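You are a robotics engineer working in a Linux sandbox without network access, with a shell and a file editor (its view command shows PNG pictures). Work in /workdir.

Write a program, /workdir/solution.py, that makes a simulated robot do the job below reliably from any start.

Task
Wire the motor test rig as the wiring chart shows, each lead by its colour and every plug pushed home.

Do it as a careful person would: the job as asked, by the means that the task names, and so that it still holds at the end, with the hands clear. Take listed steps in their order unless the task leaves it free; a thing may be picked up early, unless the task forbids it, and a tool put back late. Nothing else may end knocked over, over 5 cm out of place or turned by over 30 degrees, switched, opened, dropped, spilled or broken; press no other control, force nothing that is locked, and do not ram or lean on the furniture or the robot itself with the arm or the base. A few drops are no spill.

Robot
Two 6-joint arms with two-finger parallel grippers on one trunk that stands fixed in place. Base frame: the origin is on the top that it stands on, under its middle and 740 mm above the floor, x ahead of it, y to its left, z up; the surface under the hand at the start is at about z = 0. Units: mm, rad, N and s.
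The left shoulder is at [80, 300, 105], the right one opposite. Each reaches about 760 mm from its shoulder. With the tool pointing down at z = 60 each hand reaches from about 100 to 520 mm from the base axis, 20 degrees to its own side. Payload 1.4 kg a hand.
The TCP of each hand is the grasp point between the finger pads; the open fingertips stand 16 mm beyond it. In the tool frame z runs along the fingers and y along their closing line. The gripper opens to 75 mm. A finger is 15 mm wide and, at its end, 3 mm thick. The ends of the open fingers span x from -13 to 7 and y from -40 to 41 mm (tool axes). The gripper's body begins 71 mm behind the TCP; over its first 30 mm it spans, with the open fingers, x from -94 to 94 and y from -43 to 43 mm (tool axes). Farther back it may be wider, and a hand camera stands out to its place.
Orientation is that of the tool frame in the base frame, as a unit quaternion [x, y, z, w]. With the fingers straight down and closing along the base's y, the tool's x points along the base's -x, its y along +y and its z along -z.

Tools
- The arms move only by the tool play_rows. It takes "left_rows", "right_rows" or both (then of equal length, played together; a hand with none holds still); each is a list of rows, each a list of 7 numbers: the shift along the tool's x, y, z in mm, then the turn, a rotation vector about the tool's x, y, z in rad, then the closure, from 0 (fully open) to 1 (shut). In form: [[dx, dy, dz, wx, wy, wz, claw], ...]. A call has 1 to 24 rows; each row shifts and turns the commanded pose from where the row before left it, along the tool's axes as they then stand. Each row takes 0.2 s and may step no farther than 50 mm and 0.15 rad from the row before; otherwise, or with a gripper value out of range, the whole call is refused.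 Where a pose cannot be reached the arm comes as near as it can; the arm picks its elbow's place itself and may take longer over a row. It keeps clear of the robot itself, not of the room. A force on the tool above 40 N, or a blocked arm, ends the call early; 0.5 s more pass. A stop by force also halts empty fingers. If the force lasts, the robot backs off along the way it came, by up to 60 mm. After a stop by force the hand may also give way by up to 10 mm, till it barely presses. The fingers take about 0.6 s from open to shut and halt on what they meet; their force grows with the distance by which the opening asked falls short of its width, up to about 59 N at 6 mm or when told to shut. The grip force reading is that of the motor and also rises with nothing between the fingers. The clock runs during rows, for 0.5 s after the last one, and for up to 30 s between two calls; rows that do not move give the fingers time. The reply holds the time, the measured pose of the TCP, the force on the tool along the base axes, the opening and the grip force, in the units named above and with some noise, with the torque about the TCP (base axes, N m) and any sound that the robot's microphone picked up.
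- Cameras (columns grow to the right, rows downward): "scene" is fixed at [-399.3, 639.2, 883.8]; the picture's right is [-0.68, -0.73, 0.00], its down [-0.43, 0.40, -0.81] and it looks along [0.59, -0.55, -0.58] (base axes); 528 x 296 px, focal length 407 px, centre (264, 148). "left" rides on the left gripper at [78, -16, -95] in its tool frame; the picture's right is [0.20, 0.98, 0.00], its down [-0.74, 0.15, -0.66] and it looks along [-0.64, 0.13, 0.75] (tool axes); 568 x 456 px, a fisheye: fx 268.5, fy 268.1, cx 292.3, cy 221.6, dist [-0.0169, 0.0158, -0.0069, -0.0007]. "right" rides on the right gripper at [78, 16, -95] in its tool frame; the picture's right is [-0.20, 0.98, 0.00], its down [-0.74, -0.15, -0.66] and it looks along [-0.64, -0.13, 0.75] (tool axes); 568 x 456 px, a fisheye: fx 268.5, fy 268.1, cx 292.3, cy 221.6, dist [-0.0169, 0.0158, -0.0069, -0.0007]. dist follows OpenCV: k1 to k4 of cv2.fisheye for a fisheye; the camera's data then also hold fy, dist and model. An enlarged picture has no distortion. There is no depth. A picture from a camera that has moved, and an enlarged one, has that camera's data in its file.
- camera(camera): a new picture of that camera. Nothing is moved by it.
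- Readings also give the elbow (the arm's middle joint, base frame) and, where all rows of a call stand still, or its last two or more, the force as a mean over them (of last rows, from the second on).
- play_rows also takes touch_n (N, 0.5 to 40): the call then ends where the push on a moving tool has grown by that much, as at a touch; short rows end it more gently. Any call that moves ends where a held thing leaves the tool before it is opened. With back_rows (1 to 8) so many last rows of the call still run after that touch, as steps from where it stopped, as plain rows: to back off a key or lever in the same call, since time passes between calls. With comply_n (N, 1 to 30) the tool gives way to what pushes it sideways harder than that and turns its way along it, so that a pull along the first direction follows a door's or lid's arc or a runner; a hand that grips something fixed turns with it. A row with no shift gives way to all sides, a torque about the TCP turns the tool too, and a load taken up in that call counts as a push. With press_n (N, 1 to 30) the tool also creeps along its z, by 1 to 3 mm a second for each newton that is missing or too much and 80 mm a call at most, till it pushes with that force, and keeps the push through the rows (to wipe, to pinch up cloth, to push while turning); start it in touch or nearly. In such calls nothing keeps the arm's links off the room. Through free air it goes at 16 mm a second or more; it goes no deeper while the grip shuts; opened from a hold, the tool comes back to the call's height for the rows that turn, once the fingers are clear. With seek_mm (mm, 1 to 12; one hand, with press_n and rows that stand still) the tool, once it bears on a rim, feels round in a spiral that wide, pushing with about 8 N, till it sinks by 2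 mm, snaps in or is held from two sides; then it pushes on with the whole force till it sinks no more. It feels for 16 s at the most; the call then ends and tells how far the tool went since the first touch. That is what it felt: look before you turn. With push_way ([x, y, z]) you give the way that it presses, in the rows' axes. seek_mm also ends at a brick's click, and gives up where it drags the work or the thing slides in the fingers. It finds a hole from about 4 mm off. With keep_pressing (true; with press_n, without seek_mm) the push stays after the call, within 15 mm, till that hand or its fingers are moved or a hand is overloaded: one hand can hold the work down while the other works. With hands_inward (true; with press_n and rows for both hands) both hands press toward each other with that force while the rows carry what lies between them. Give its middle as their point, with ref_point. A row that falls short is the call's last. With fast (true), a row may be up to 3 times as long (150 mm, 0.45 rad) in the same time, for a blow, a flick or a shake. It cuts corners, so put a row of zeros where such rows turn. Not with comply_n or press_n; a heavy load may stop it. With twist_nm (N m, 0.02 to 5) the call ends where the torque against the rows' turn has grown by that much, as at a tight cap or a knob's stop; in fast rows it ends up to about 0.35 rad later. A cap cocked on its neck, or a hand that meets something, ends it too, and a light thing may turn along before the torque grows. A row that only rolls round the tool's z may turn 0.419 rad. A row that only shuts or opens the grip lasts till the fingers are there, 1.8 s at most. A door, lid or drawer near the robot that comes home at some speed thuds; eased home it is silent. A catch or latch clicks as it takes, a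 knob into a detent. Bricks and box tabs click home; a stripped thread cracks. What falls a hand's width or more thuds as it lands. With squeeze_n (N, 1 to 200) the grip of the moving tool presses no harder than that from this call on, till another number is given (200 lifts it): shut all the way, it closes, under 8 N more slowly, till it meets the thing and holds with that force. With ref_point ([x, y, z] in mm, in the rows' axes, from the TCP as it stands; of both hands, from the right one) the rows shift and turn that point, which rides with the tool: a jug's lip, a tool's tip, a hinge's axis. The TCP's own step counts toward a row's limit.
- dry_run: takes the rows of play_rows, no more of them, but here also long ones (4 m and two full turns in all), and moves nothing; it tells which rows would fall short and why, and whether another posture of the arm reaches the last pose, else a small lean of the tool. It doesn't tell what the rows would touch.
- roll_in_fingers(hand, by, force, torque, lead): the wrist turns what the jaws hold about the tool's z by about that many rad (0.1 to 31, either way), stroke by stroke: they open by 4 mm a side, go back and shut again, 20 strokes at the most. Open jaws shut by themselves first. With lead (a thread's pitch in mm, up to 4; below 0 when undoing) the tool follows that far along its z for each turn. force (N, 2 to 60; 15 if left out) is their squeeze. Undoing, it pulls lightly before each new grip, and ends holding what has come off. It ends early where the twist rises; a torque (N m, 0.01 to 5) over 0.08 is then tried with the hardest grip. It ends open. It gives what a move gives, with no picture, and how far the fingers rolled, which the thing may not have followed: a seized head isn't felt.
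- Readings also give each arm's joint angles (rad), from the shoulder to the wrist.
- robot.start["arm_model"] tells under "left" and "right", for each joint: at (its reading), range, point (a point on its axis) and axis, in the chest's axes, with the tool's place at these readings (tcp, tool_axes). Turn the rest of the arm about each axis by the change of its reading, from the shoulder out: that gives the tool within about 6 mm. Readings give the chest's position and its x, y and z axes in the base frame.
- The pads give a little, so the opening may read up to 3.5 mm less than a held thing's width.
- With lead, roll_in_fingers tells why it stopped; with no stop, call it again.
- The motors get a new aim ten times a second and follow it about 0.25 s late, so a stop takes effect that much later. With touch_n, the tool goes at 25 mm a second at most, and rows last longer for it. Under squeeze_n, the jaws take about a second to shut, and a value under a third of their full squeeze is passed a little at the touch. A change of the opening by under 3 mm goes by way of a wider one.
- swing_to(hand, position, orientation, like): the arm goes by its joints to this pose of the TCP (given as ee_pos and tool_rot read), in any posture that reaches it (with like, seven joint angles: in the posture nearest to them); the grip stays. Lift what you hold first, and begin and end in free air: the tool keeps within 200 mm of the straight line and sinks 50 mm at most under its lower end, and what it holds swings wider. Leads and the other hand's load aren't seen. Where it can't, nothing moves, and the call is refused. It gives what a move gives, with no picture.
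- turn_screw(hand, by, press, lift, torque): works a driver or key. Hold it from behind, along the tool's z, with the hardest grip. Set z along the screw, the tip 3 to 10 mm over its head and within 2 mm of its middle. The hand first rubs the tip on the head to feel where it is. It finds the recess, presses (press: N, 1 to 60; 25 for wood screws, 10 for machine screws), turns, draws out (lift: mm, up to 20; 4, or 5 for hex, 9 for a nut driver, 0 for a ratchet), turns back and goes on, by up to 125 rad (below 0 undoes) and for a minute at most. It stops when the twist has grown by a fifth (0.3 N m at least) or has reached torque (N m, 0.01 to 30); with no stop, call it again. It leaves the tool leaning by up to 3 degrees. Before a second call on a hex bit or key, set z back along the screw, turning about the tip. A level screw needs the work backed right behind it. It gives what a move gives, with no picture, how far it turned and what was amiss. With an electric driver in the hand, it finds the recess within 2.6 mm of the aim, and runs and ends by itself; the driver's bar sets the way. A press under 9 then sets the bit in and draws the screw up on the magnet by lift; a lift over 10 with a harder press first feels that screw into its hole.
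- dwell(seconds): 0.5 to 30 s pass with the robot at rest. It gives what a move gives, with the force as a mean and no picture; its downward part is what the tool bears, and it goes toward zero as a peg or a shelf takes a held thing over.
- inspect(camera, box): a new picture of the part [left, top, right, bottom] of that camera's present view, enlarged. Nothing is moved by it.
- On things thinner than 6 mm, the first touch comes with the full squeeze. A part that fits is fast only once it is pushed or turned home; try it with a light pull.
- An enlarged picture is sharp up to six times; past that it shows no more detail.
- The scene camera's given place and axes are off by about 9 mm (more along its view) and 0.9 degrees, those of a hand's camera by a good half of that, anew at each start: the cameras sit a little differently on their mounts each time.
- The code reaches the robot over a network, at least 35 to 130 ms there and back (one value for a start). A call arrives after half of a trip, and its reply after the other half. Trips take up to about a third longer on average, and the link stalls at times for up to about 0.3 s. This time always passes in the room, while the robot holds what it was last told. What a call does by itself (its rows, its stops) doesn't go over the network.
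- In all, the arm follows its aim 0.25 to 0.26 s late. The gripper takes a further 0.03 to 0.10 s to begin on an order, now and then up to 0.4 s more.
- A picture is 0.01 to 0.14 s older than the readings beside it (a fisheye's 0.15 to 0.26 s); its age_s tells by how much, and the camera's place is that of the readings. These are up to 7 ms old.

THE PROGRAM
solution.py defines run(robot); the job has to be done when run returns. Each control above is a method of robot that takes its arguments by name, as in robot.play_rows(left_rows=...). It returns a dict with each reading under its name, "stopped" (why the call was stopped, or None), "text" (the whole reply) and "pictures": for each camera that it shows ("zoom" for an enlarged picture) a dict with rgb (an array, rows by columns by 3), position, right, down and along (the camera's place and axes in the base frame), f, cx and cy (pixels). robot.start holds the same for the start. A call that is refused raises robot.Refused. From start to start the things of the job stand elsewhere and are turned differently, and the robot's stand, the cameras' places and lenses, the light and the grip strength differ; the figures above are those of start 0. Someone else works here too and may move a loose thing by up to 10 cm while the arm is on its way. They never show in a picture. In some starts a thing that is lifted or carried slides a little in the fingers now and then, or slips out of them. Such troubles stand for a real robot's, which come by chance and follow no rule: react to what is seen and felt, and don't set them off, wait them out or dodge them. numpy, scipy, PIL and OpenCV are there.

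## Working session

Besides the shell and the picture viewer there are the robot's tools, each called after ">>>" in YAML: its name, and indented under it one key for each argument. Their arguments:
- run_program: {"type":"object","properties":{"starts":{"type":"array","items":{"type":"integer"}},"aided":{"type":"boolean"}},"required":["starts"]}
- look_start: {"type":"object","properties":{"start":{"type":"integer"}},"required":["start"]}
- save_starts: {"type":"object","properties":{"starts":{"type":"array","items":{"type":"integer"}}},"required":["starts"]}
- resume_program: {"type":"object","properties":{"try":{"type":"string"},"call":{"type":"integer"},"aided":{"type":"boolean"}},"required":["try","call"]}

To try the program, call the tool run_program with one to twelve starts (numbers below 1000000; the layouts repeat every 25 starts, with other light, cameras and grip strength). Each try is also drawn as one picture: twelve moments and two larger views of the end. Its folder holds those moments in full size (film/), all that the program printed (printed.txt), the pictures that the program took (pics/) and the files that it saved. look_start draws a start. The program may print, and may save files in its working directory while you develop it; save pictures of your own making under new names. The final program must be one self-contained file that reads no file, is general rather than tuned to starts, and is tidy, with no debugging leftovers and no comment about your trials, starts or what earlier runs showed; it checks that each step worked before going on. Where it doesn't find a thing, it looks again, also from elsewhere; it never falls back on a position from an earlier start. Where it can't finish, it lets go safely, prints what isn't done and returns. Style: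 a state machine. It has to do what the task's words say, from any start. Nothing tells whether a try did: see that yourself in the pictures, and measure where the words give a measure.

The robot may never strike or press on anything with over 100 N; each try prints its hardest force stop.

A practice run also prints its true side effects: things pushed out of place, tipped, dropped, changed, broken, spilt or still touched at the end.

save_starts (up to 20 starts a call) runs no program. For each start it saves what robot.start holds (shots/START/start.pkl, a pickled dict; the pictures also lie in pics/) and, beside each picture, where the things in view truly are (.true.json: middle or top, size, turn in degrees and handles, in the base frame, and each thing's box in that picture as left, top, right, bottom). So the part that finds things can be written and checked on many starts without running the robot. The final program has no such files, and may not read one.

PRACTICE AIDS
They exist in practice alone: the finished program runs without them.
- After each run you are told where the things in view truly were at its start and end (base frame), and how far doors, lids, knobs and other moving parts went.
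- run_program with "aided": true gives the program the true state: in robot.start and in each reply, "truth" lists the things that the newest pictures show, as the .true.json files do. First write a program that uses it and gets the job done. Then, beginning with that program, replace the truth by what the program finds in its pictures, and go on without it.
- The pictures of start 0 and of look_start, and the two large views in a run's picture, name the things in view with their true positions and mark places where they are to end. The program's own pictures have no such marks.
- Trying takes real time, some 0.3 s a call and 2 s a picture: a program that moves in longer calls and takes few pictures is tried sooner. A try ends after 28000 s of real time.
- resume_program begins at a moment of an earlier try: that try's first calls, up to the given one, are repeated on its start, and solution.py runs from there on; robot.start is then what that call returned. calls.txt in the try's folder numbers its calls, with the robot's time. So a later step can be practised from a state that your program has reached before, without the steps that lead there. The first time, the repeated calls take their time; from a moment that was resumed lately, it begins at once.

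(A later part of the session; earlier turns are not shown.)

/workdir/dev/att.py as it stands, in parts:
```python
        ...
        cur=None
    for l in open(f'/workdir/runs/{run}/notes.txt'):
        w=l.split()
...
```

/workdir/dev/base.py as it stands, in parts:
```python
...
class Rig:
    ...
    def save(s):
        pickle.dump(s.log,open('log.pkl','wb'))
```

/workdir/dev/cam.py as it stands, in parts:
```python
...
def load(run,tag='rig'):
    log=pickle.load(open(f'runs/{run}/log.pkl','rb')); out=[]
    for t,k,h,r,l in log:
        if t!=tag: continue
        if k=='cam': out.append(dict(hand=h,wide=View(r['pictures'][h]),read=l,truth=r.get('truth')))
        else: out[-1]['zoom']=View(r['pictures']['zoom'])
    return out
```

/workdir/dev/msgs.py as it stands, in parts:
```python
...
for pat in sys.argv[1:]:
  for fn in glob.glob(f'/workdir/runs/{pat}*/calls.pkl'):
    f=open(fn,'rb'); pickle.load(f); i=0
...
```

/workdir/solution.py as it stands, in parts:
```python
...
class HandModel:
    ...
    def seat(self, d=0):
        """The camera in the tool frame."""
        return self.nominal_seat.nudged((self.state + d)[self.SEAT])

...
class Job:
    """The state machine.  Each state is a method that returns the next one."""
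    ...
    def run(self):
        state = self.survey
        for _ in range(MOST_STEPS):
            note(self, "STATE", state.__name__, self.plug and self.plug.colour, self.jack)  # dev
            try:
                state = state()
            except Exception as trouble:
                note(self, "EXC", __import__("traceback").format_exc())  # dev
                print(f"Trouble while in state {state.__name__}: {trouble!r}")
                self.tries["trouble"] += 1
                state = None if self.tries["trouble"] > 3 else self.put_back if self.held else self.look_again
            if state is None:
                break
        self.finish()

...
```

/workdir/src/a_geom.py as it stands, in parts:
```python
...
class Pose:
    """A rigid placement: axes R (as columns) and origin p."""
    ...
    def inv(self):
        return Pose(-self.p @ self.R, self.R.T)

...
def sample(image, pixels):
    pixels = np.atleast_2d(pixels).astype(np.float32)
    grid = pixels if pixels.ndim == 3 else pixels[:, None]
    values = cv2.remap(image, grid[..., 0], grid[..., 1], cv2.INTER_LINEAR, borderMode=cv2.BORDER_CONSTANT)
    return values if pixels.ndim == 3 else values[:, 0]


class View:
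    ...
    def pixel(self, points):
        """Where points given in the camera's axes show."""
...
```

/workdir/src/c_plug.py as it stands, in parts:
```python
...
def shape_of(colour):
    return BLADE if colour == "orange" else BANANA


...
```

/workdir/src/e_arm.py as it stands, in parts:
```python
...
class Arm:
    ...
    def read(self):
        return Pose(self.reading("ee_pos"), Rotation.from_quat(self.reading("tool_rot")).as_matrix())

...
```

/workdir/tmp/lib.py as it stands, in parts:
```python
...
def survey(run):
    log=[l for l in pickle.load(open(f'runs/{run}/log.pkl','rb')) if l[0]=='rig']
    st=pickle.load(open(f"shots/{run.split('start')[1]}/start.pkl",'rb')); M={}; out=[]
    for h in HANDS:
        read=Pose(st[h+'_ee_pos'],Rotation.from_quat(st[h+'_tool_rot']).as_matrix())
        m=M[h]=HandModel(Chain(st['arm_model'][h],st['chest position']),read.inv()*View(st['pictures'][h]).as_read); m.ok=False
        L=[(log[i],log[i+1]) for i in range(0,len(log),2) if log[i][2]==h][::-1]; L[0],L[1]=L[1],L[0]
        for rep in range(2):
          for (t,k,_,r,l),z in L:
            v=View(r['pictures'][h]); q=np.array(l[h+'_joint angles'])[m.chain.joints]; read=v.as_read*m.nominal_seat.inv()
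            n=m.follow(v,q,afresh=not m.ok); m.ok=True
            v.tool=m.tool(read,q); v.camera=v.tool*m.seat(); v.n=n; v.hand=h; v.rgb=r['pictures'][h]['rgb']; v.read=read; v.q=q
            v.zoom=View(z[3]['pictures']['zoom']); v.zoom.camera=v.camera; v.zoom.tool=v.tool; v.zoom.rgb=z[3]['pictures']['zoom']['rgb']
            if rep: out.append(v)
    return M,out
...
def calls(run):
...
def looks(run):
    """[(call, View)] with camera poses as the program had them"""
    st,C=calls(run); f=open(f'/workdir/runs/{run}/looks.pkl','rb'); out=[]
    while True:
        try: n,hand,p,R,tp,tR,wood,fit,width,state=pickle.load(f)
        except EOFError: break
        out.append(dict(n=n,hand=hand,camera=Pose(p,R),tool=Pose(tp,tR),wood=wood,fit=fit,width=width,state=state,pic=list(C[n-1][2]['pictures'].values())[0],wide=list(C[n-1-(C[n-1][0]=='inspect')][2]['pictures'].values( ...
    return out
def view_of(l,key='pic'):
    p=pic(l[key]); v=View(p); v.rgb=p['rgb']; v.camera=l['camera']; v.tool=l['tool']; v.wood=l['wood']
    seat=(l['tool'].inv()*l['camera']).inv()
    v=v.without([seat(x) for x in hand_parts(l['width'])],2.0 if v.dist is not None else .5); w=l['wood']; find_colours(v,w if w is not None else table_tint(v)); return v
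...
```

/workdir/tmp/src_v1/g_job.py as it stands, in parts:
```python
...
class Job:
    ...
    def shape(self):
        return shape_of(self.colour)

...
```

```bash
cd /workdir && cat > dev/pushes.py <<'E'
import sys,re,glob
runs=[r for a in sys.argv[1:] for r in sorted(glob.glob(f'/workdir/runs/{a}_start*'))]
rows=[]
for r in runs:
    cur=None; miss=[]; inh=''
    for l in open(r+'/notes.txt'):
        w=l.split()
        if len(w)<5 or not w[0].isdigit(): continue
        num=[float(x) for x in re.findall(r'-?\d+\.?\d*(?:e-?\d+)?',' '.join(w[4:]).split('STOP')[0])]
        if w[3]=='in': miss=[]; inh=f"p{num[4]:.0f}"
        if w[3]=='miss': miss.append(num)
        if w[3:5]==['STATE','push']: cur=dict(run=r.split('/')[-1].replace('_start',':'),n=w[0],h=w[2],c=w[5][:3],j=w[6][0]+w[7],s=[],miss=miss,inh=inh)
        if w[3]=='push' and cur: cur['s'].append((num[0],num[1],num[3],num[4],'True' in l))
        if w[3]=='pushed' and cur: cur['ok']='True' in l; cur['stop']='STOP' in l; rows.append(cur); cur=None
import collections
print(collections.Counter((c['c']=='ora',c['ok']) for c in rows))
for c in sorted(rows,key=lambda c:(c['c']=='ora',c['ok'])):
    if c['ok'] and c['c']!='ora' and len(c['s'])<=5: continue
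    m=c['miss'][-1]
    print(c['run'],c['n'],c['h'],c['c'],c['j'],'OK ' if c['ok'] else 'BAD',c['inh'],len(c['miss']),f"m({m[0]:.1f},{m[1]:.1f},{m[2]:.1f}|{m[3]:.1f})",f"yz({c['s'][0][2]:.1f},{c['s'][0][3]:.1f})",' '.join(f"{s[1]:.1f}{'!' if s[4] else ''}" for s in c['s']),'STOP' if c['stop'] else '')
E
python3 dev/pushes.py 015
```

```text
Counter({(False, True): 116, (True, True): 22, (False, False): 18, (True, False): 12})
015:10 530 r bla c- BAD p20 5 m(2.0,-0.1,2.2|0.0) yz(1.3,4.8) 18.2 18.3 17.8 17.1 
015:10 548 r bla c- BAD p-3 5 m(0.8,0.7,1.7|0.6) yz(0.9,3.7) 17.4 17.1 16.6 16.1 
015:10 594 r bla c- BAD p-12 4 m(-0.2,0.4,-0.3|0.2) yz(0.8,0.7) 11.7 10.7 10.1 8.6 7.6 6.5 5.5 
015:11 65 r yel cA BAD p-6 2 m(-1.0,-0.2,0.7|-0.2) yz(0.5,1.7) 15.0 14.6 13.6 12.9 
015:2 150 r red c+ BAD p-5 2 m(-0.1,-0.7,0.1|-0.0) yz(1.3,-0.2) 13.5 12.5 12.1 10.9 9.9 8.9 7.9 
015:2 251 l bla s- BAD p-8 3 m(-0.7,0.1,0.4|0.1) yz(0.3,0.4) 12.2 10.7 10.1 9.2 7.8 7.2 6.1 
015:2 425 r yel m1 BAD p-6 2 m(-0.7,-0.3,-0.7|-0.0) yz(-0.5,0.9) 12.8 12.3 11.2 10.4 9.4 8.5 7.4 
015:2 551 r blu cB BAD p-2 2 m(1.5,0.2,0.0|-0.3) yz(-1.8,1.8) 13.7 11.0 10.0 9.3 8.3 7.3 6.2 
015:3 645 r blu m3 BAD p-4 5 m(11.6,-43.1,10.0|-9.8) yz(-35.4,9.3) 25.9 28.7 28.4 27.8 
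015:3 667 r blu m3 BAD p-1 5 m(-0.5,-1.5,-0.9|-0.4) yz(63.9,-18.4) 14.9 4.8 0.0 0.0 0.0 0.0 0.0 0.0 0.0 STOP
015:4 233 r yel cA BAD p-5 2 m(0.3,-0.1,-0.0|-0.2) yz(-0.4,0.5) 13.7 13.3 12.6 11.7 10.5 9.8 8.6 
015:4 567 r red c+ BAD p-4 3 m(-1.4,0.1,0.0|-0.0) yz(-0.2,0.2) 13.1 12.5 11.5 10.7 9.4 8.5 7.7 
015:5 473 l red s+ BAD p6 5 m(-1.4,1.2,-0.3|0.0) yz(-0.7,0.4) 11.3 7.6 5.3 1.1 0.0 0.0 0.0 0.0 STOP
015:5 554 r blu m3 BAD p-2 5 m(4.0,-12.8,1.6|-3.0) yz(-7.3,1.5) 15.8 13.7 0.0 0.0 0.0 0.0 0.0 0.0 0.0 
015:5 585 r blu m3 BAD p1 5 m(-11.5,32.2,-7.6|7.6) yz(26.8,-3.1) 6.6 2.0 0.0 0.0 0.0 0.0 0.0 0.0 STOP
015:8 73 r gre cC BAD p-4 2 m(0.4,-0.0,0.7|-0.1) yz(1.1,-0.5) 12.2 11.7 11.3 9.9 9.0 7.8 6.9 
015:8 341 r red c+ BAD p-8 1 m(4.9,-0.4,0.2|-0.1) yz(-0.6,-0.1) 12.4 11.9 11.0 10.1 9.0 8.1 7.0 
015:9 277 r yel cA BAD p-7 2 m(0.7,0.3,0.7|0.2) yz(0.9,-0.3) 13.6 12.7 12.0 10.6 9.6 9.0 8.0 
015:1 66 r yel cA OK  p0 3 m(-0.5,-0.1,-0.3|-0.2) yz(0.5,0.3) 12.8 12.0 11.6 10.4 2.0 0.0! 
015:10 221 r blu m3 OK  p0 1 m(3.7,0.2,-0.2|0.0) yz(-0.3,-0.2) 10.8 8.2 3.0 0.0 0.0 0.0! 
015:10 305 r yel cA OK  p0 1 m(6.0,-0.5,0.6|-0.4) yz(0.4,0.7) 13.0 12.5 11.8 10.8 2.7 0.0! 
015:10 612 r bla c- OK  p9 5 m(-0.2,-0.2,-0.1|0.0) yz(-0.7,-0.4) 11.0 8.4 5.0 0.3 0.0 0.0! 
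015:11 123 r yel m1 OK  p0 3 m(-0.4,0.3,0.1|0.1) yz(0.2,-0.4) 11.2 8.9 6.6 2.2 0.0 0.0! 
015:11 429 r blu m3 OK  p3 5 m(-0.2,-1.8,-1.2|-0.6) yz(-1.0,1.5) 12.4 11.6 11.0 10.2 3.3 0.2 0.0 STOP
015:11 483 r blu cB OK  p-1 5 m(0.1,0.5,0.8|0.3) yz(0.6,-0.2) 13.8 10.3 7.4 2.1 0.0 0.0! 
015:2 482 r gre m2 OK  p0 3 m(-0.7,-0.1,0.3|0.1) yz(-0.2,-0.5) 11.7 9.4 6.5 1.3 0.0 0.0! 
015:2 715 r blu m3 OK  p-12 2 m(-0.5,-0.3,-0.1|0.1) yz(-0.8,-0.5) 16.4 16.1 12.5 8.1 5.7 0.7! 
015:3 390 l bla c- OK  p-5 5 m(0.2,-0.1,0.0|-0.1) yz(-1.1,-1.0) 12.2 10.5 6.7 2.6 0.4 0.0 
015:3 477 r yel cA OK  p-1 2 m(-0.2,-0.1,0.7|0.1) yz(-0.2,0.2) 11.3 9.1 6.7 2.2 0.0 0.0! 
015:3 546 l blu cB OK  p4 4 m(0.0,-0.1,0.7|-0.0) yz(0.9,-0.6) 11.2 8.4 4.4 0.2 0.0 0.0 0.0 0.0 
015:4 524 l bla c- OK  p-2 5 m(0.3,-0.3,-0.1|0.2) yz(0.0,-1.8) 11.5 8.9 5.9 0.5 0.0 0.0! 
015:5 610 r blu m3 OK  p0 4 m(-0.5,-0.3,-0.5|-0.0) yz(0.1,0.4) 13.1 10.8 9.2 4.4 0.0 0.0! 
015:6 754 r blu cB OK  p0 2 m(-0.3,0.1,0.0|-0.3) yz(0.2,0.1) 15.8 15.7 15.2 8.6 3.3 0.4! 
015:7 105 r gre cC OK  p0 3 m(0.1,-0.2,-0.2|-0.1) yz(-0.2,1.1) 12.2 11.3 10.7 9.6 8.6 7.8 
015:7 228 l bla s- OK  p0 5 m(0.0,0.2,0.8|0.1) yz(0.8,-0.1) 11.9 8.6 6.6 2.3 0.0 0.0! 
015:7 267 l red s+ OK  p-1 2 m(0.2,-0.5,0.1|0.0) yz(-0.1,-0.9) 10.9 7.7 4.6 0.0 0.0 0.0! 
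015:8 88 r gre cC OK  p2 2 m(0.9,0.3,0.0|0.1) yz(0.5,0.3) 11.6 11.3 10.0 9.0 7.6 0.0! 
015:9 533 r gre cC OK  p0 3 m(-0.2,-0.6,-0.2|-0.2) yz(0.5,-0.0) 9.4 6.3 2.0 0.0 0.0 0.0! 
015:1 282 r ora cIN BAD p-9 2 m(0.6,0.1,-0.2|-0.1) yz(-0.1,0.4) 5.4 4.8 4.3 3.3 2.2 1.3 0.5 0.0 STOP
015:11 550 l ora cIN BAD p-5 1 m(5.3,0.6,0.1|0.2) yz(1.1,1.6) 6.6 6.1 5.2 4.2 3.2 2.3 1.0 0.2 STOP
015:11 575 l ora cIN BAD p0 5 m(1.3,-0.8,1.3|0.1) yz(-0.2,0.2) 6.8 6.1 5.2 4.1 3.0 1.8 1.0 0.2 STOP
015:11 594 l ora cIN BAD p-1 2 m(-2.6,0.2,-0.4|0.0) yz(-0.1,0.5) 6.3 5.9 4.9 3.9 2.7 1.9 0.8 0.0 STOP
015:11 615 l ora cIN BAD p1 4 m(-0.8,0.2,-0.2|-0.2) yz(-1.4,1.0) 6.9 6.1 5.6 4.7 3.5 2.2 1.4 0.5 STOP
015:4 339 l ora cIN BAD p2 3 m(-0.1,-0.2,0.5|0.0) yz(1.3,-0.4) 4.3 3.6 2.7 1.6 0.5 0.0 0.0 0.0 0.0 STOP
015:5 319 l ora cIN BAD p-9 2 m(-1.3,0.7,0.2|0.2) yz(-1.1,-0.3) 6.3 5.7 4.7 3.5 2.7 1.8 0.7 0.0 STOP
015:6 401 l ora cIN BAD p-3 2 m(0.2,-0.1,0.7|-0.1) yz(-0.1,1.8) 7.2 6.6 6.1 5.2 
015:8 202 r ora cIN BAD p-4 5 m(0.2,-0.0,0.7|-0.1) yz(0.0,-1.3) 7.7 7.4 6.6 5.3 
015:8 283 r ora tOUT BAD p-9 3 m(-0.2,-0.4,0.5|-0.1) yz(-0.2,0.8) 6.3 5.2 4.3 2.9 1.5 0.4 0.0 0.0 0.0 STOP
015:8 536 l ora cIN BAD p-8 3 m(-0.9,0.0,0.5|0.2) yz(0.1,-1.2) 5.9 5.4 4.3 3.3 2.2 1.2 0.2 0.0 0.0 STOP
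015:8 561 l ora cIN BAD p-1 5 m(-0.5,-0.0,0.2|-0.1) yz(-0.3,0.8) 5.7 4.9 4.1 3.1 1.9 0.9 0.0 0.0 0.0 STOP
015:1 304 r ora cIN OK  p11 3 m(-1.0,-0.0,0.2|-0.1) yz(0.5,0.4) 6.0 4.4 3.0 0.4 0.0! 
015:1 403 l ora tOUT OK  p0 2 m(-0.6,-0.1,0.4|0.1) yz(0.2,0.6) 5.3 3.3 1.9 0.0 0.0 0.0! 
015:10 66 r ora tOUT OK  p1 3 m(0.2,-0.5,-0.6|0.0) yz(-0.5,0.6) 5.2 4.2 2.7 0.5 0.0! 
015:10 104 r ora cIN OK  p-1 2 m(0.2,-0.3,-0.7|-0.1) yz(0.4,1.2) 4.2 1.7 0.1 0.0 0.0! 
015:11 368 l ora tOUT OK  p-1 2 m(-0.1,-0.1,0.6|0.0) yz(-0.3,-0.1) 6.8 6.5 5.2 2.7 0.0! 
015:11 638 l ora cIN OK  p5 4 m(-1.0,-0.5,-0.2|-0.0) yz(-0.7,-0.2) 6.6 5.5 4.2 1.9 0.0! 
015:2 336 r ora tOUT OK  p-3 5 m(-0.4,0.2,0.4|-0.2) yz(-0.6,-1.6) 6.7 4.7 3.2 1.1 0.0! 
015:2 608 l ora cIN OK  p0 1 m(5.8,-0.2,-0.1|-0.1) yz(0.0,0.4) 5.6 3.8 2.5 0.1 0.0! 
015:3 286 l ora tOUT OK  p1 1 m(6.0,0.6,-0.0|-0.1) yz(0.2,0.2) 5.4 4.8 3.7 1.3 0.0! 
015:3 349 l ora cIN OK  p1 3 m(0.4,0.2,0.3|-0.1) yz(-0.5,0.3) 5.7 4.4 2.5 0.6 0.0! 
015:4 300 l ora tOUT OK  p0 1 m(4.8,0.8,-0.1|0.2) yz(0.7,-0.0) 5.6 4.8 3.8 1.3 0.0! 
015:4 362 l ora cIN OK  p-1 3 m(-0.8,-0.5,0.6|-0.3) yz(0.1,0.8) 5.0 2.7 1.1 0.0 0.0! 
015:5 278 l ora tOUT OK  p2 3 m(-1.5,0.7,-0.2|0.1) yz(-0.6,0.0) 6.4 5.8 4.5 1.9 0.0! 
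015:5 338 l ora cIN OK  p10 2 m(-2.0,-0.2,-0.1|-0.0) yz(-0.9,0.2) 6.0 4.4 3.2 0.8 0.0! 
015:6 439 l ora tOUT OK  p0 1 m(6.3,0.8,0.0|-0.1) yz(-1.1,0.3) 5.7 4.2 2.9 0.6 0.0! 
015:6 798 r ora cIN OK  p-4 5 m(-0.5,0.3,0.5|0.1) yz(1.2,-0.7) 5.2 3.9 3.1 0.9 0.0 0.0! 
015:7 184 r ora tOUT OK  p0 5 m(0.7,0.5,0.2|-0.2) yz(0.7,0.7) 5.9 3.6 1.7 0.0 0.0! 
015:7 310 r ora cIN OK  p1 3 m(-0.6,-0.2,-0.2|0.1) yz(1.5,-0.1) 3.8 1.6 0.2 0.0 0.0! 
015:8 303 r ora tOUT OK  p9 2 m(-2.1,-0.6,0.1|0.1) yz(-0.7,-0.6) 4.2 1.1 0.0 0.0 0.0 0.0! 
015:8 611 l ora cIN OK  p1 5 m(0.2,-0.2,-0.1|-0.1) yz(-0.4,-0.4) 7.0 6.4 5.4 3.3 0.0! 
015:9 150 l ora tOUT OK  p1 2 m(-0.7,-0.5,-0.5|0.3) yz(0.8,0.2) 5.9 4.2 3.2 0.7 0.0! 
015:9 188 l ora cIN OK  p1 2 m(0.6,-0.1,0.4|-0.1) yz(1.4,-1.2) 2.4 1.2 0.0 0.0 0.0 0.0! 
```

```bash
cd /workdir && cat > tmp/inh.py <<'E'
import sys,re,glob,pickle
runs=[r for a in sys.argv[1:] for r in sorted(glob.glob(f'/workdir/runs/{a}_start*'))]
rows=[]
for r in runs:
    cur=None; k=0; hover=None; way=None
    for l in open(r+'/notes.txt'):
        w=l.split()
        if len(w)<5 or not w[0].isdigit(): continue
        num=[float(x) for x in re.findall(r'-?\d+\.?\d*(?:e-?\d+)?',' '.join(w[4:]).split('STOP')[0])]
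        if w[3:5]==['STATE','approach']: k=0; c=w[5]; j=' '.join(w[6:8])
        if w[3]=='hover': hover=num
        if w[3]=='way': way=num
        if w[3]=='shut': shut=num
        if w[3]=='in': cur=dict(run=r.split('/')[-1],n=int(w[0]),h=w[2],c=c,j=j,k=k,nudge=num[:6],score=num[6],hover=hover,way=way,shut=shut,ok=None); k+=1; rows.append(cur)
        if w[3]=='pushed' and cur: cur['ok']='True' in l
pickle.dump(rows,open('/workdir/tmp/inh.pkl','wb'))
import collections
print(collections.Counter((abs(c['nudge'][4])>=2.5,c['ok']) for c in rows if c['k']==0))
for c in rows:
    if c['k']==0 and (abs(c['nudge'][4])>=2.5 or not c['ok']): print(c['run'],c['n'],c['h'],c['c'],c['j'],c['ok'],[c['nudge'][i] for i in (0,2,4)],c['score'],'slope',c['hover'][4],'z',c['hover'][2],'shut',c['shut'])
E
python3 tmp/inh.py 015; cat tmp/h.py
```

```text
Counter({(False, True): 114, (True, False): 20, (True, True): 6, (True, None): 5, (False, False): 3})
015_start1 276 r orange controller IN False [-0.43, 4.74, -8.98] 0.87 slope 0.0 z 5.98 shut [-0.27, -0.29, -0.2, 10.9]
015_start10 516 r black controller - False [1.84, -4.31, 19.95] 0.65 slope 0.0 z 5.52 shut [0.11, 0.37, -0.85, 9.9]
015_start10 588 r black controller - False [-0.76, 4.76, -11.97] 0.72 slope -9.0 z 6.78 shut [-0.49, -0.55, -0.32, 10.3]
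015_start11 61 r yellow controller A False [-0.32, 2.88, -5.98] 0.83 slope 0.0 z 8.16 shut [0.91, 0.09, 0.51, 9.9]
015_start11 413 r blue motor 3 True [0.06, 0.13, 2.99] 0.68 slope -1.0 z 7.45 shut [-0.86, -0.91, 0.27, 9.9]
015_start11 547 l orange controller IN False [-0.19, 3.47, -4.99] 0.88 slope 0.0 z 6.02 shut [-1.1, 0.44, -0.07, 11.1]
015_start2 146 r red controller + False [-0.23, 2.63, -4.99] 0.85 slope -1.0 z 5.65 shut [-0.3, 0.71, 0.31, 9.9]
015_start2 244 l black supply - False [-0.31, 4.05, -7.98] 0.85 slope -1.0 z 5.51 shut [0.11, 1.13, -0.65, 9.9]
015_start2 329 r orange tester OUT True [-0.08, 2.34, -2.99] 0.9 slope 0.0 z 6.02 shut [-0.36, 0.98, -0.3, 10.8]
015_start2 421 r yellow motor 1 False [-0.3, 2.51, -5.98] 0.86 slope -1.0 z 5.61 shut [-0.53, 0.06, 0.34, 9.9]
015_start2 519 r blue motor 3 None [0.06, -0.41, 4.99] 0.7 slope -1.0 z 5.62 shut [-0.06, 0.16, 0.31, 9.9]
015_start2 545 r blue controller B False [2.9, 0.02, -2.0] 0.81 slope -2.0 z 5.71 shut [-0.39, 1.12, 0.92, 10.4]
015_start2 709 r blue motor 3 True [1.93, 5.97, -11.97] 0.76 slope -1.0 z 5.56 shut [1.37, -1.12, 1.31, 9.9]
015_start3 383 l black controller - True [-0.2, 2.67, -4.99] 0.87 slope 0.0 z 5.54 shut [0.6, 1.33, -0.05, 10.0]
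015_start3 538 l blue controller B True [3.09, -1.3, 3.99] 0.79 slope -17.0 z 5.07 shut [0.05, 1.25, -0.01, 10.0]
015_start3 629 r blue motor 3 False [2.88, -2.64, -3.99] 0.76 slope -39.0 z 27.17 shut [0.09, -0.58, -0.12, 10.0]
015_start4 229 r yellow controller A False [-0.21, 3.13, -4.99] 0.81 slope -1.0 z 5.6 shut [-0.43, 0.73, 0.04, 9.8]
015_start4 334 l orange controller IN False [0.02, 0.01, 2.0] 0.9 slope 0.0 z 6.05 shut [-0.36, -0.53, -0.54, 10.9]
015_start4 562 r red controller + False [-0.11, 2.85, -3.99] 0.83 slope 0.0 z 5.59 shut [1.03, 0.82, -0.41, 9.9]
015_start5 313 l orange controller IN False [-0.4, 4.79, -8.98] 0.9 slope 0.0 z 5.98 shut [1.22, 0.5, -0.45, 10.9]
015_start5 463 l red supply + False [2.99, -0.23, 5.98] 0.66 slope 0.0 z 5.52 shut [1.77, 0.06, -0.19, 9.8]
015_start5 538 r blue motor 3 False [-0.08, 0.73, -2.0] 0.86 slope -1.0 z 5.58 shut [-0.93, 0.06, 0.45, 9.8]
015_start6 252 l orange controller IN None [-0.94, 6.01, -12.97] 0.87 slope -3.0 z 7.94 shut [-0.84, -1.02, 0.42, 10.9]
015_start6 343 l orange controller IN None [-1.41, 8.27, -17.96] 0.86 slope -1.0 z 6.13 shut [-0.81, 0.62, -0.09, 10.9]
015_start6 370 l orange controller IN None [-3.94, 7.36, -12.97] 0.86 slope -1.0 z 6.14 shut [0.92, 0.21, 0.3, 10.9]
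015_start6 397 l orange controller IN False [-0.15, 2.1, -2.99] 0.89 slope -4.0 z 7.18 shut [-0.13, 1.12, 0.88, 10.9]
015_start6 789 r orange controller IN True [-0.17, 0.82, -3.99] 0.62 slope -16.0 z 6.11 shut [0.53, 0.53, 0.39, 10.7]
015_start8 67 r green controller C False [-0.16, 2.09, -3.99] 0.85 slope -3.0 z 5.81 shut [0.69, -0.61, -0.05, 9.9]
015_start8 168 r orange tester OUT None [-1.02, 6.63, -14.96] 0.86 slope 1.0 z 5.92 shut [0.97, 0.05, -0.25, 10.9]
015_start8 195 r orange controller IN False [-0.15, 3.43, -3.99] 0.84 slope 0.0 z 5.98 shut [-0.38, -0.04, 0.12, 10.9]
015_start8 276 r orange tester OUT False [-0.54, 4.38, -8.98] 0.87 slope 0.0 z 6.03 shut [0.95, -0.31, 0.4, 10.9]
015_start8 338 r red controller + False [-0.46, 3.84, -7.98] 0.81 slope -1.0 z 5.66 shut [0.23, -0.12, 0.4, 9.9]
015_start8 531 l orange controller IN False [-0.38, 2.82, -7.98] 0.87 slope -3.0 z 8.17 shut [0.18, 0.53, -0.15, 10.9]
015_start9 271 r yellow controller A False [-0.34, 3.63, -6.98] 0.86 slope -1.0 z 5.6 shut [-0.3, 0.12, 0.06, 9.9]
exec(open('/workdir/tmp/lib.py').read())
ims=[]
for a in sys.argv[1:]:
    run,n=a.split(':'); L=looks('014_start'+run if '_' not in run else run); l=[l for l in L if l['n']<=int(n)][-1]; v=view_of(l)
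    im=v.rgb.copy(); 
    for m,col in [(v.clear,(0,255,255))]+[(m,(255,0,255)) for m in v.masks.values()]:
        cv2.drawContours(im,cv2.findContours((m>.5).astype(np.uint8),cv2.RETR_LIST,cv2.CHAIN_APPROX_NONE)[0],-1,col,1)
    im=cv2.resize(np.ascontiguousarray(im[::-1,::-1]),(400,400*im.shape[0]//im.shape[1]),interpolation=cv2.INTER_AREA); cv2.putText(im,a,(3,14),0,.5,(255,255,0)); ims.append(im)
h=max(i.shape[0] for i in ims); W=np.zeros((h*((len(ims)+3)//4),1600,3),np.uint8)
for k,i in enumerate(ims): W[k//4*h:k//4*h+i.shape[0],k%4*400:k%4*400+400]=i
Image.fromarray(W).save('tmp/a.png')
```

```bash
cd /workdir && cat > tmp/s1.py <<'E'
exec(open('/workdir/tmp/lib.py').read())
ims=[]
for a in sys.argv[1:]:
    run,n=a.split(':'); run='015_start'+run; n=int(n); L=looks(run)
    k=[i for i,l in enumerate(L) if l['n']<=n][-1]
    row=[]
    l0=L[k]; v0=view_of(l0); hand=l0['hand']
    for l in L[k-1:k+5]:
        if l['pic'] is l['wide']: continue
        v=view_of(l)
        # reproject to the frame of v0 (same camera seat): pure rotation
        c0=np.array(l0['pic']['position']); 
        def cam_axes(l):
            z=np.array([l['pic']['right'],l['pic']['down'],l['pic']['along']]); w=np.array([l['wide']['right'],l['wide']['down'],l['wide']['along']]); return z@w.T
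        H,W=v0.rgb.shape[:2]; uu=np.stack(np.meshgrid(np.arange(W),np.arange(H)),-1).astype(float)
        if v0.dist is None:
            r=np.concatenate([(uu-v0.centre)/v0.focal,np.ones((H,W,1))],-1)
        im=sample(v.rgb,v.pixel(r))
        im=cv2.resize(np.ascontiguousarray(im[::-1,::-1]),(320,320),interpolation=cv2.INTER_AREA); cv2.putText(im,f"{a} {l['n']}",(3,14),0,.5,(255,255,0)); row.append(im)
    row=(row+[row[0]*0]*5)[:5]; ims.append(np.hstack(row))
Image.fromarray(np.vstack(ims)).save('tmp/a.png')
E
python3 tmp/s1.py 1:276 2:146 9:271; grep -A14 '^276 .* in hand' runs/015_start1/notes.txt | cut -c1-150
```

```text
276 394s r in hand [-0.43  0.    4.74 -0.   -8.98 -0.  ] 0.87 10.9 
276 394s r STATE line_up orange controller IN 
279 398s r miss [ 5.47 -2.34 -0.27] [-0.13 -0.02  0.01] 
282 399s r miss [ 0.59  0.14 -0.25] [-0.11  0.    0.03] 
282 399s r STATE push orange controller IN 
283 401s r push 2 short 5.4 [ 5.44 -0.11  0.39  0.25 -0.27 -0.6 ] [-3.3, -1.2, -0.6] False 
284 403s r push 4 short 4.8 [ 4.75  0.08  0.39  0.2  -0.49 -0.38] [-4.5, -0.2, -0.8] False 
285 404s r push 7 short 4.3 [ 4.27  0.25  0.71  0.18 -0.14 -0.26] [-2.4, 2.3, 2.1] False 
286 406s r push 10 short 3.3 [ 3.27  0.29  0.21  0.18 -0.28 -0.27] [-6.5, 2.4, 2.0] False 
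287 408s r push 13 short 2.2 [ 2.19  0.6   0.24  0.05 -0.14 -0.18] [-15.8, -1.9, -0.3] False 
288 409s r push 16 short 1.3 [ 1.29  0.81  0.25  0.18 -0.04 -0.26] [-13.1, 2.1, 5.2] False 
289 411s r push 19 short 0.5 [ 0.5   0.93 -0.35  0.28  0.3  -0.12] [-21.4, -1.9, 0.6] False 
290 413s r push 22 short 0 [-0.59  0.92 -0.93  0.17  0.32 -0.14] [-17.8, 2.7, 4.9] False 
291 414s r pushed [12.68  4.85  2.62  1.08 -2.81 -0.79] [-2.2, -2.2, -1.5] False STOP stopped in row 5 (right hand): the arm was blocked; the commande
293 418s r STATE check_grip orange controller IN 
```

View /workdir/tmp/a.png

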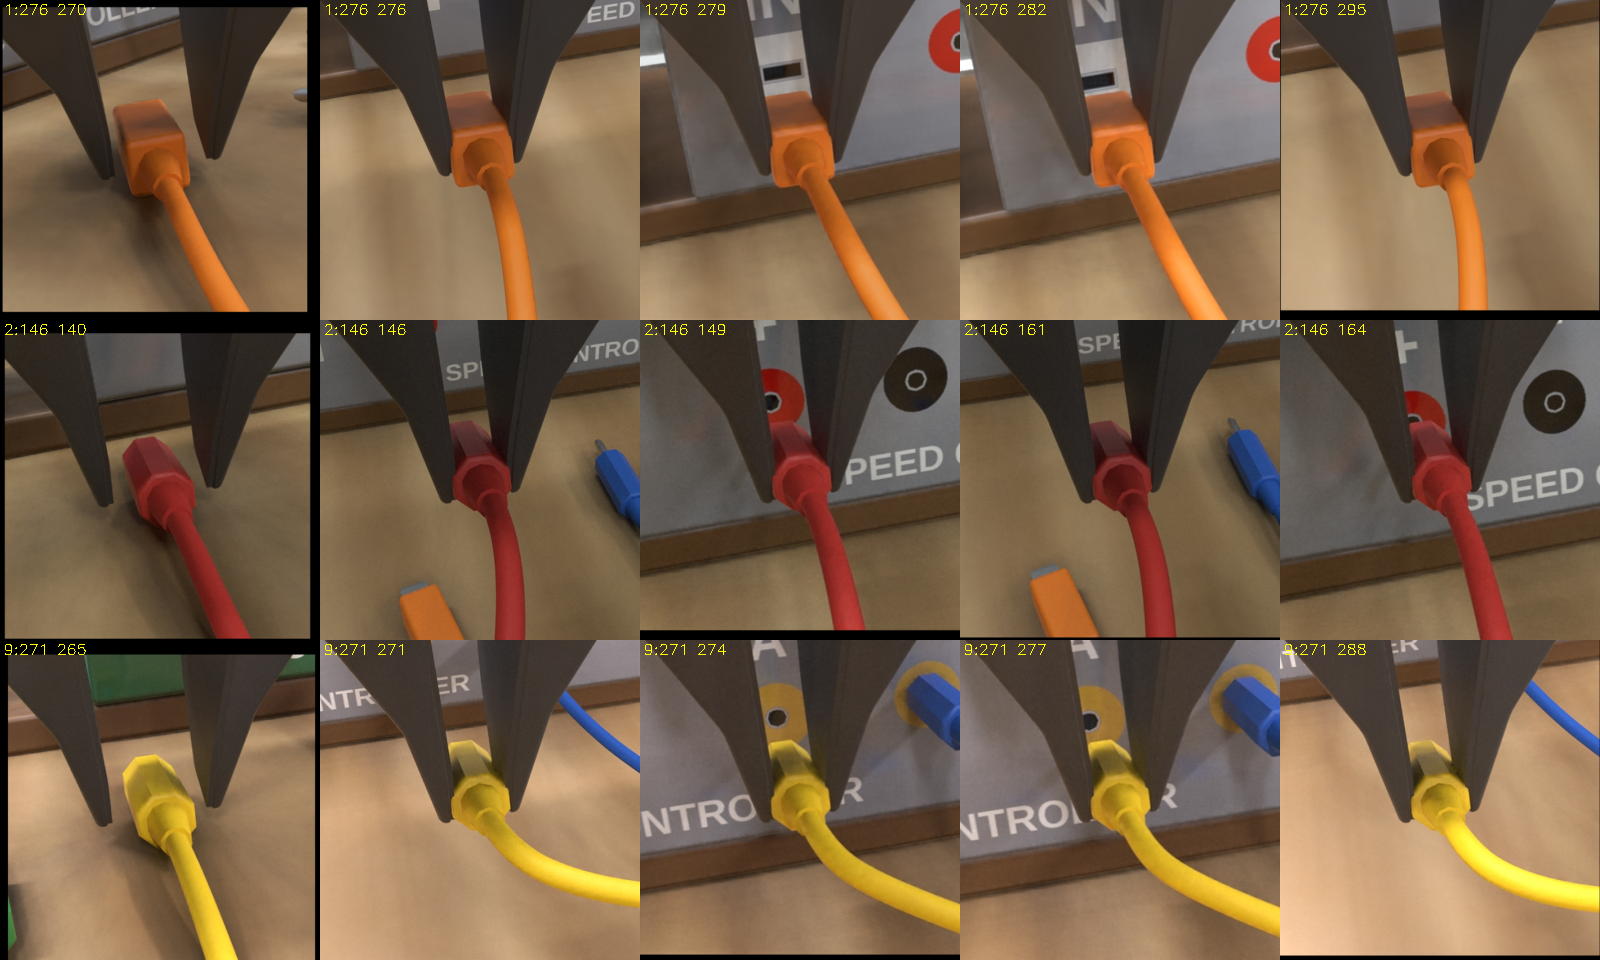

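```bash
cd /workdir && ls dev tmp/*.py; cat dev/replay.py 2>/dev/null
```

```text
tmp/chk.py
tmp/ed.py
tmp/h.py
tmp/inh.py
tmp/k.py
tmp/lag.py
tmp/lib.py
tmp/m.py
tmp/mos.py
tmp/p.py
tmp/reach.py
tmp/s.py
tmp/s1.py
tmp/s2.py
tmp/second.py
tmp/t1.py
tmp/t10.py
tmp/t11.py
tmp/t12.py
tmp/t13.py
tmp/t14.py
tmp/t15.py
tmp/t2.py
tmp/t3.py
tmp/t4.py
tmp/t5.py
tmp/t6.py
tmp/t7.py
tmp/t8.py
tmp/t9.py
tmp/v.py

dev:
att.py
ba.py
base.py
cam.py
e1.py
e2.py
e3.py
e4.py
e5.py
e6.py
e7.py
kin.py
mont.py
msgs.py
pushes.py
rec.py
rigfit.py
sheet.py
stops.py
```

```bash
cd /workdir && cat > dev/replay.py <<'E'
"""Re-runs a try's own program on its recorded replies; dumps in-hand pictures and planner states."""
import sys,os,pickle,itertools
import numpy as np
from PIL import Image
import cv2; cv2.setNumThreads(1)
run=sys.argv[1]; d=f'/workdir/runs/{run}'
f=open(d+'/calls.pkl','rb'); start=pickle.load(f); C=[]
pics=sorted((p for p in os.listdir(d+'/pics') if p.endswith('.png') and not p.startswith('000')),key=lambda p:int(p.split('_')[0]))
while True:
    try: c=pickle.load(f)
    except EOFError: break
    if not isinstance(c[2],str):
        for k,p in c[2]['pictures'].items(): p['file']=d+'/pics/'+pics.pop(0)
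    C.append(c)
class End(BaseException): pass
class Replay:
    class Refused(Exception): pass
    def __init__(s): s.start=start; s.calls=[]
    def __getattr__(s,name):
        def call(**kw):
            if len(s.calls)>=len(C): raise End
            n,k,r=C[len(s.calls)]; s.calls.append(name)
            if n!=name: print('diverged',len(s.calls)); raise End
            if isinstance(r,str): raise s.Refused(r)
            return dict(r,pictures={k:dict(p,rgb=np.array(Image.open(p['file']).convert('RGB'))) for k,p in r['pictures'].items()})
        return call
os.makedirs(f'/workdir/tmp/rp/{run}',exist_ok=True); os.chdir(f'/workdir/tmp/rp/{run}')
if os.path.exists('notes.txt'): os.remove('notes.txt')
G={'__name__':'sol'}; exec(compile(open(d+'/solution.py').read(),'sol','exec'),G)
rb=Replay(); out=dict(hand=[],plan=[]); Job=G['Job']; P=lambda p:(p.p.copy(),p.R.copy())
cg=Job.check_grip
def check_grip(self):
    held=self.held; r=cg(self)
    out['hand'].append(dict(n=len(rb.calls),colour=self.plug.colour,held=P(held),after=P(self.held),seat=P(self.arm.model.seat()),pecks=self.pecks,width=self.arm.width,hand=self.arm.hand))
    return r
Job.check_grip=check_grip
ch=Job.choose
def choose(self):
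    views=[v for s in self.scenes for v in s.views]
    crossed={pair:[tuple(c) for c in G['weave'](views,pair,[self.lines[c][0] for c in pair])] for pair in itertools.combinations(G['WIRING'],2) if all(self.lines.get(c,(None,False))[1] for c in pair)}
    out['plan'].append(dict(n=len(rb.calls),seated=set(self.seated),loose=[(p.colour,P(p.pose),p.line,p.scene in self.scenes) for p in self.all_loose],lines=dict(self.lines),crossed=crossed,hand=self.arm.hand))
    return ch(self)
Job.choose=choose
try: G['run'](rb)
except End: pass
except Exception as e: print(run,repr(e))
pickle.dump(out,open('out.pkl','wb')); print(run,len(rb.calls),len(C))
E
export OMP_NUM_THREADS=1 OPENBLAS_NUM_THREADS=1; (for k in 0 1 2 3 4 5 6 7 8 9 10 11; do echo 015_start$k; done | xargs -P2 -n1 python3 dev/replay.py > tmp/replay.log 2>&1 &) ; sleep 240; cat tmp/replay.log
```

```text
Trouble while in state choose: RuntimeError('the right hand cannot get clear')
Trouble while in state choose: RuntimeError('the right hand cannot get clear')
Trouble while in state choose: RuntimeError('the right hand cannot get clear')
Trouble while in state choose: RuntimeError('the right hand cannot get clear')
015_start0 RuntimeError('the right hand cannot get clear')
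015_start0 487 487
Trouble while in state choose: RuntimeError('the left hand cannot get clear')
The right hand cannot find the rig.
Not done: the red plug in supply + was not seen to be home.
Not done: the red plug in controller + was not seen to be home.
Not done: the black plug in supply - was not seen to be home.
Not done: the black plug in controller - was not seen to be home.
Not done: the orange plug in tester OUT was not seen to be home.
Not done: the orange plug in controller IN was not seen to be home.
Not done: the yellow plug in controller A was not seen to be home.
Not done: the yellow plug in motor 1 was not seen to be home.
Not done: the blue plug in controller B was not seen to be home.
Not done: the blue plug in motor 3 was not seen to be home.
Not done: the green plug in controller C was not seen to be home.
Not done: the green plug in motor 2 was not seen to be home.
015_start1 732 732
Trouble while in state survey: RuntimeError('the right hand cannot get clear')
The right hand cannot find the rig.
Not done: the red plug in supply + was not seen to be home.
Not done: the red plug in controller + was not seen to be home.
Not done: the black plug in supply - was not seen to be home.
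Not done: the black plug in controller - was not seen to be home.
Not done: the orange plug in tester OUT was not seen to be home.
Not done: the orange plug in controller IN was not seen to be home.
Not done: the yellow plug in controller A was not seen to be home.
Not done: the yellow plug in motor 1 was not seen to be home.
Not done: the blue plug in controller B was not seen to be home.
Not done: the blue lead is not in motor 3.
Not done: the green plug in controller C was not seen to be home.
Not done: the green plug in motor 2 was not seen to be home.
015_start2 811 811
The right hand cannot find the rig.
Not done: the red plug in supply + was not seen to be home.
Not done: the red plug in controller + was not seen to be home.
Not done: the black plug in supply - was not seen to be home.
Not done: the black plug in controller - was not seen to be home.
Not done: the orange plug in tester OUT was not seen to be home.
Not done: the orange plug in controller IN was not seen to be home.
Not done: the yellow plug in controller A was not seen to be home.
Not done: the yellow plug in motor 1 was not seen to be home.
Not done: the blue plug in controller B was not seen to be home.
Not done: the blue lead is not in motor 3.
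Not done: the green plug in controller C was not seen to be home.
Not done: the green plug in motor 2 was not seen to be home.
015_start3 742 742
```

```bash
cd /workdir && cat > tmp/hl.py <<'E'
exec(open('/workdir/tmp/lib.py').read()); exec(open('/workdir/src/f_plan.py').read())
def hand_samples(runs):
    for run in runs:
        if not os.path.exists(f'tmp/rp/{run}/out.pkl'): continue
        L={l['n']:l for l in looks(run)}
        for h in pickle.load(open(f'tmp/rp/{run}/out.pkl','rb'))['hand']:
            yield run,h,L[h['n']]
def overlay(v,seat,colour,poses,cols,size=520):
    S=size/v.rgb.shape[1]; im=cv2.resize(v.rgb,None,fx=S,fy=S,interpolation=cv2.INTER_CUBIC); sh=shape_of(colour)
    im[cv2.resize(v.clear,im.shape[1::-1])<.5]//=2
    for p,c in zip(poses,cols):
        for x in (0,-sh.body):
            for u in v.pixel((seat.inv()*p)(sh.rim+x*X)): cv2.circle(im,tuple(int(round(t)) for t in (u+.5)*S-.5),1,c,-1)
    return np.ascontiguousarray(im[::-1,::-1])
E
cat > tmp/s1.py <<'E'
exec(open('/workdir/tmp/hl.py').read())
ims=[]
for run,h,l in hand_samples(['015_start1','015_start2','015_start3']):
    held,after=Pose(*h['held']),Pose(*h['after']); d=held.inv()*after
    if abs(d.slope)>.04 and h['pecks']==0:
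        v=view_of(l); im=overlay(v,Pose(*h['seat']),h['colour'],[held,after],[(0,255,0),(255,0,255)],900)[150:650,250:650].copy(); cv2.putText(im,f"{run} {h['n']}",(3,14),0,.5,(255,255,0)); ims.append(im)
ims=(ims+[ims[0]*0]*8)[:8]
Image.fromarray(np.vstack([np.hstack(ims[:4]),np.hstack(ims[4:])])).save('tmp/a.png')
E
python3 tmp/s1.py
```

```text
(no output)
```

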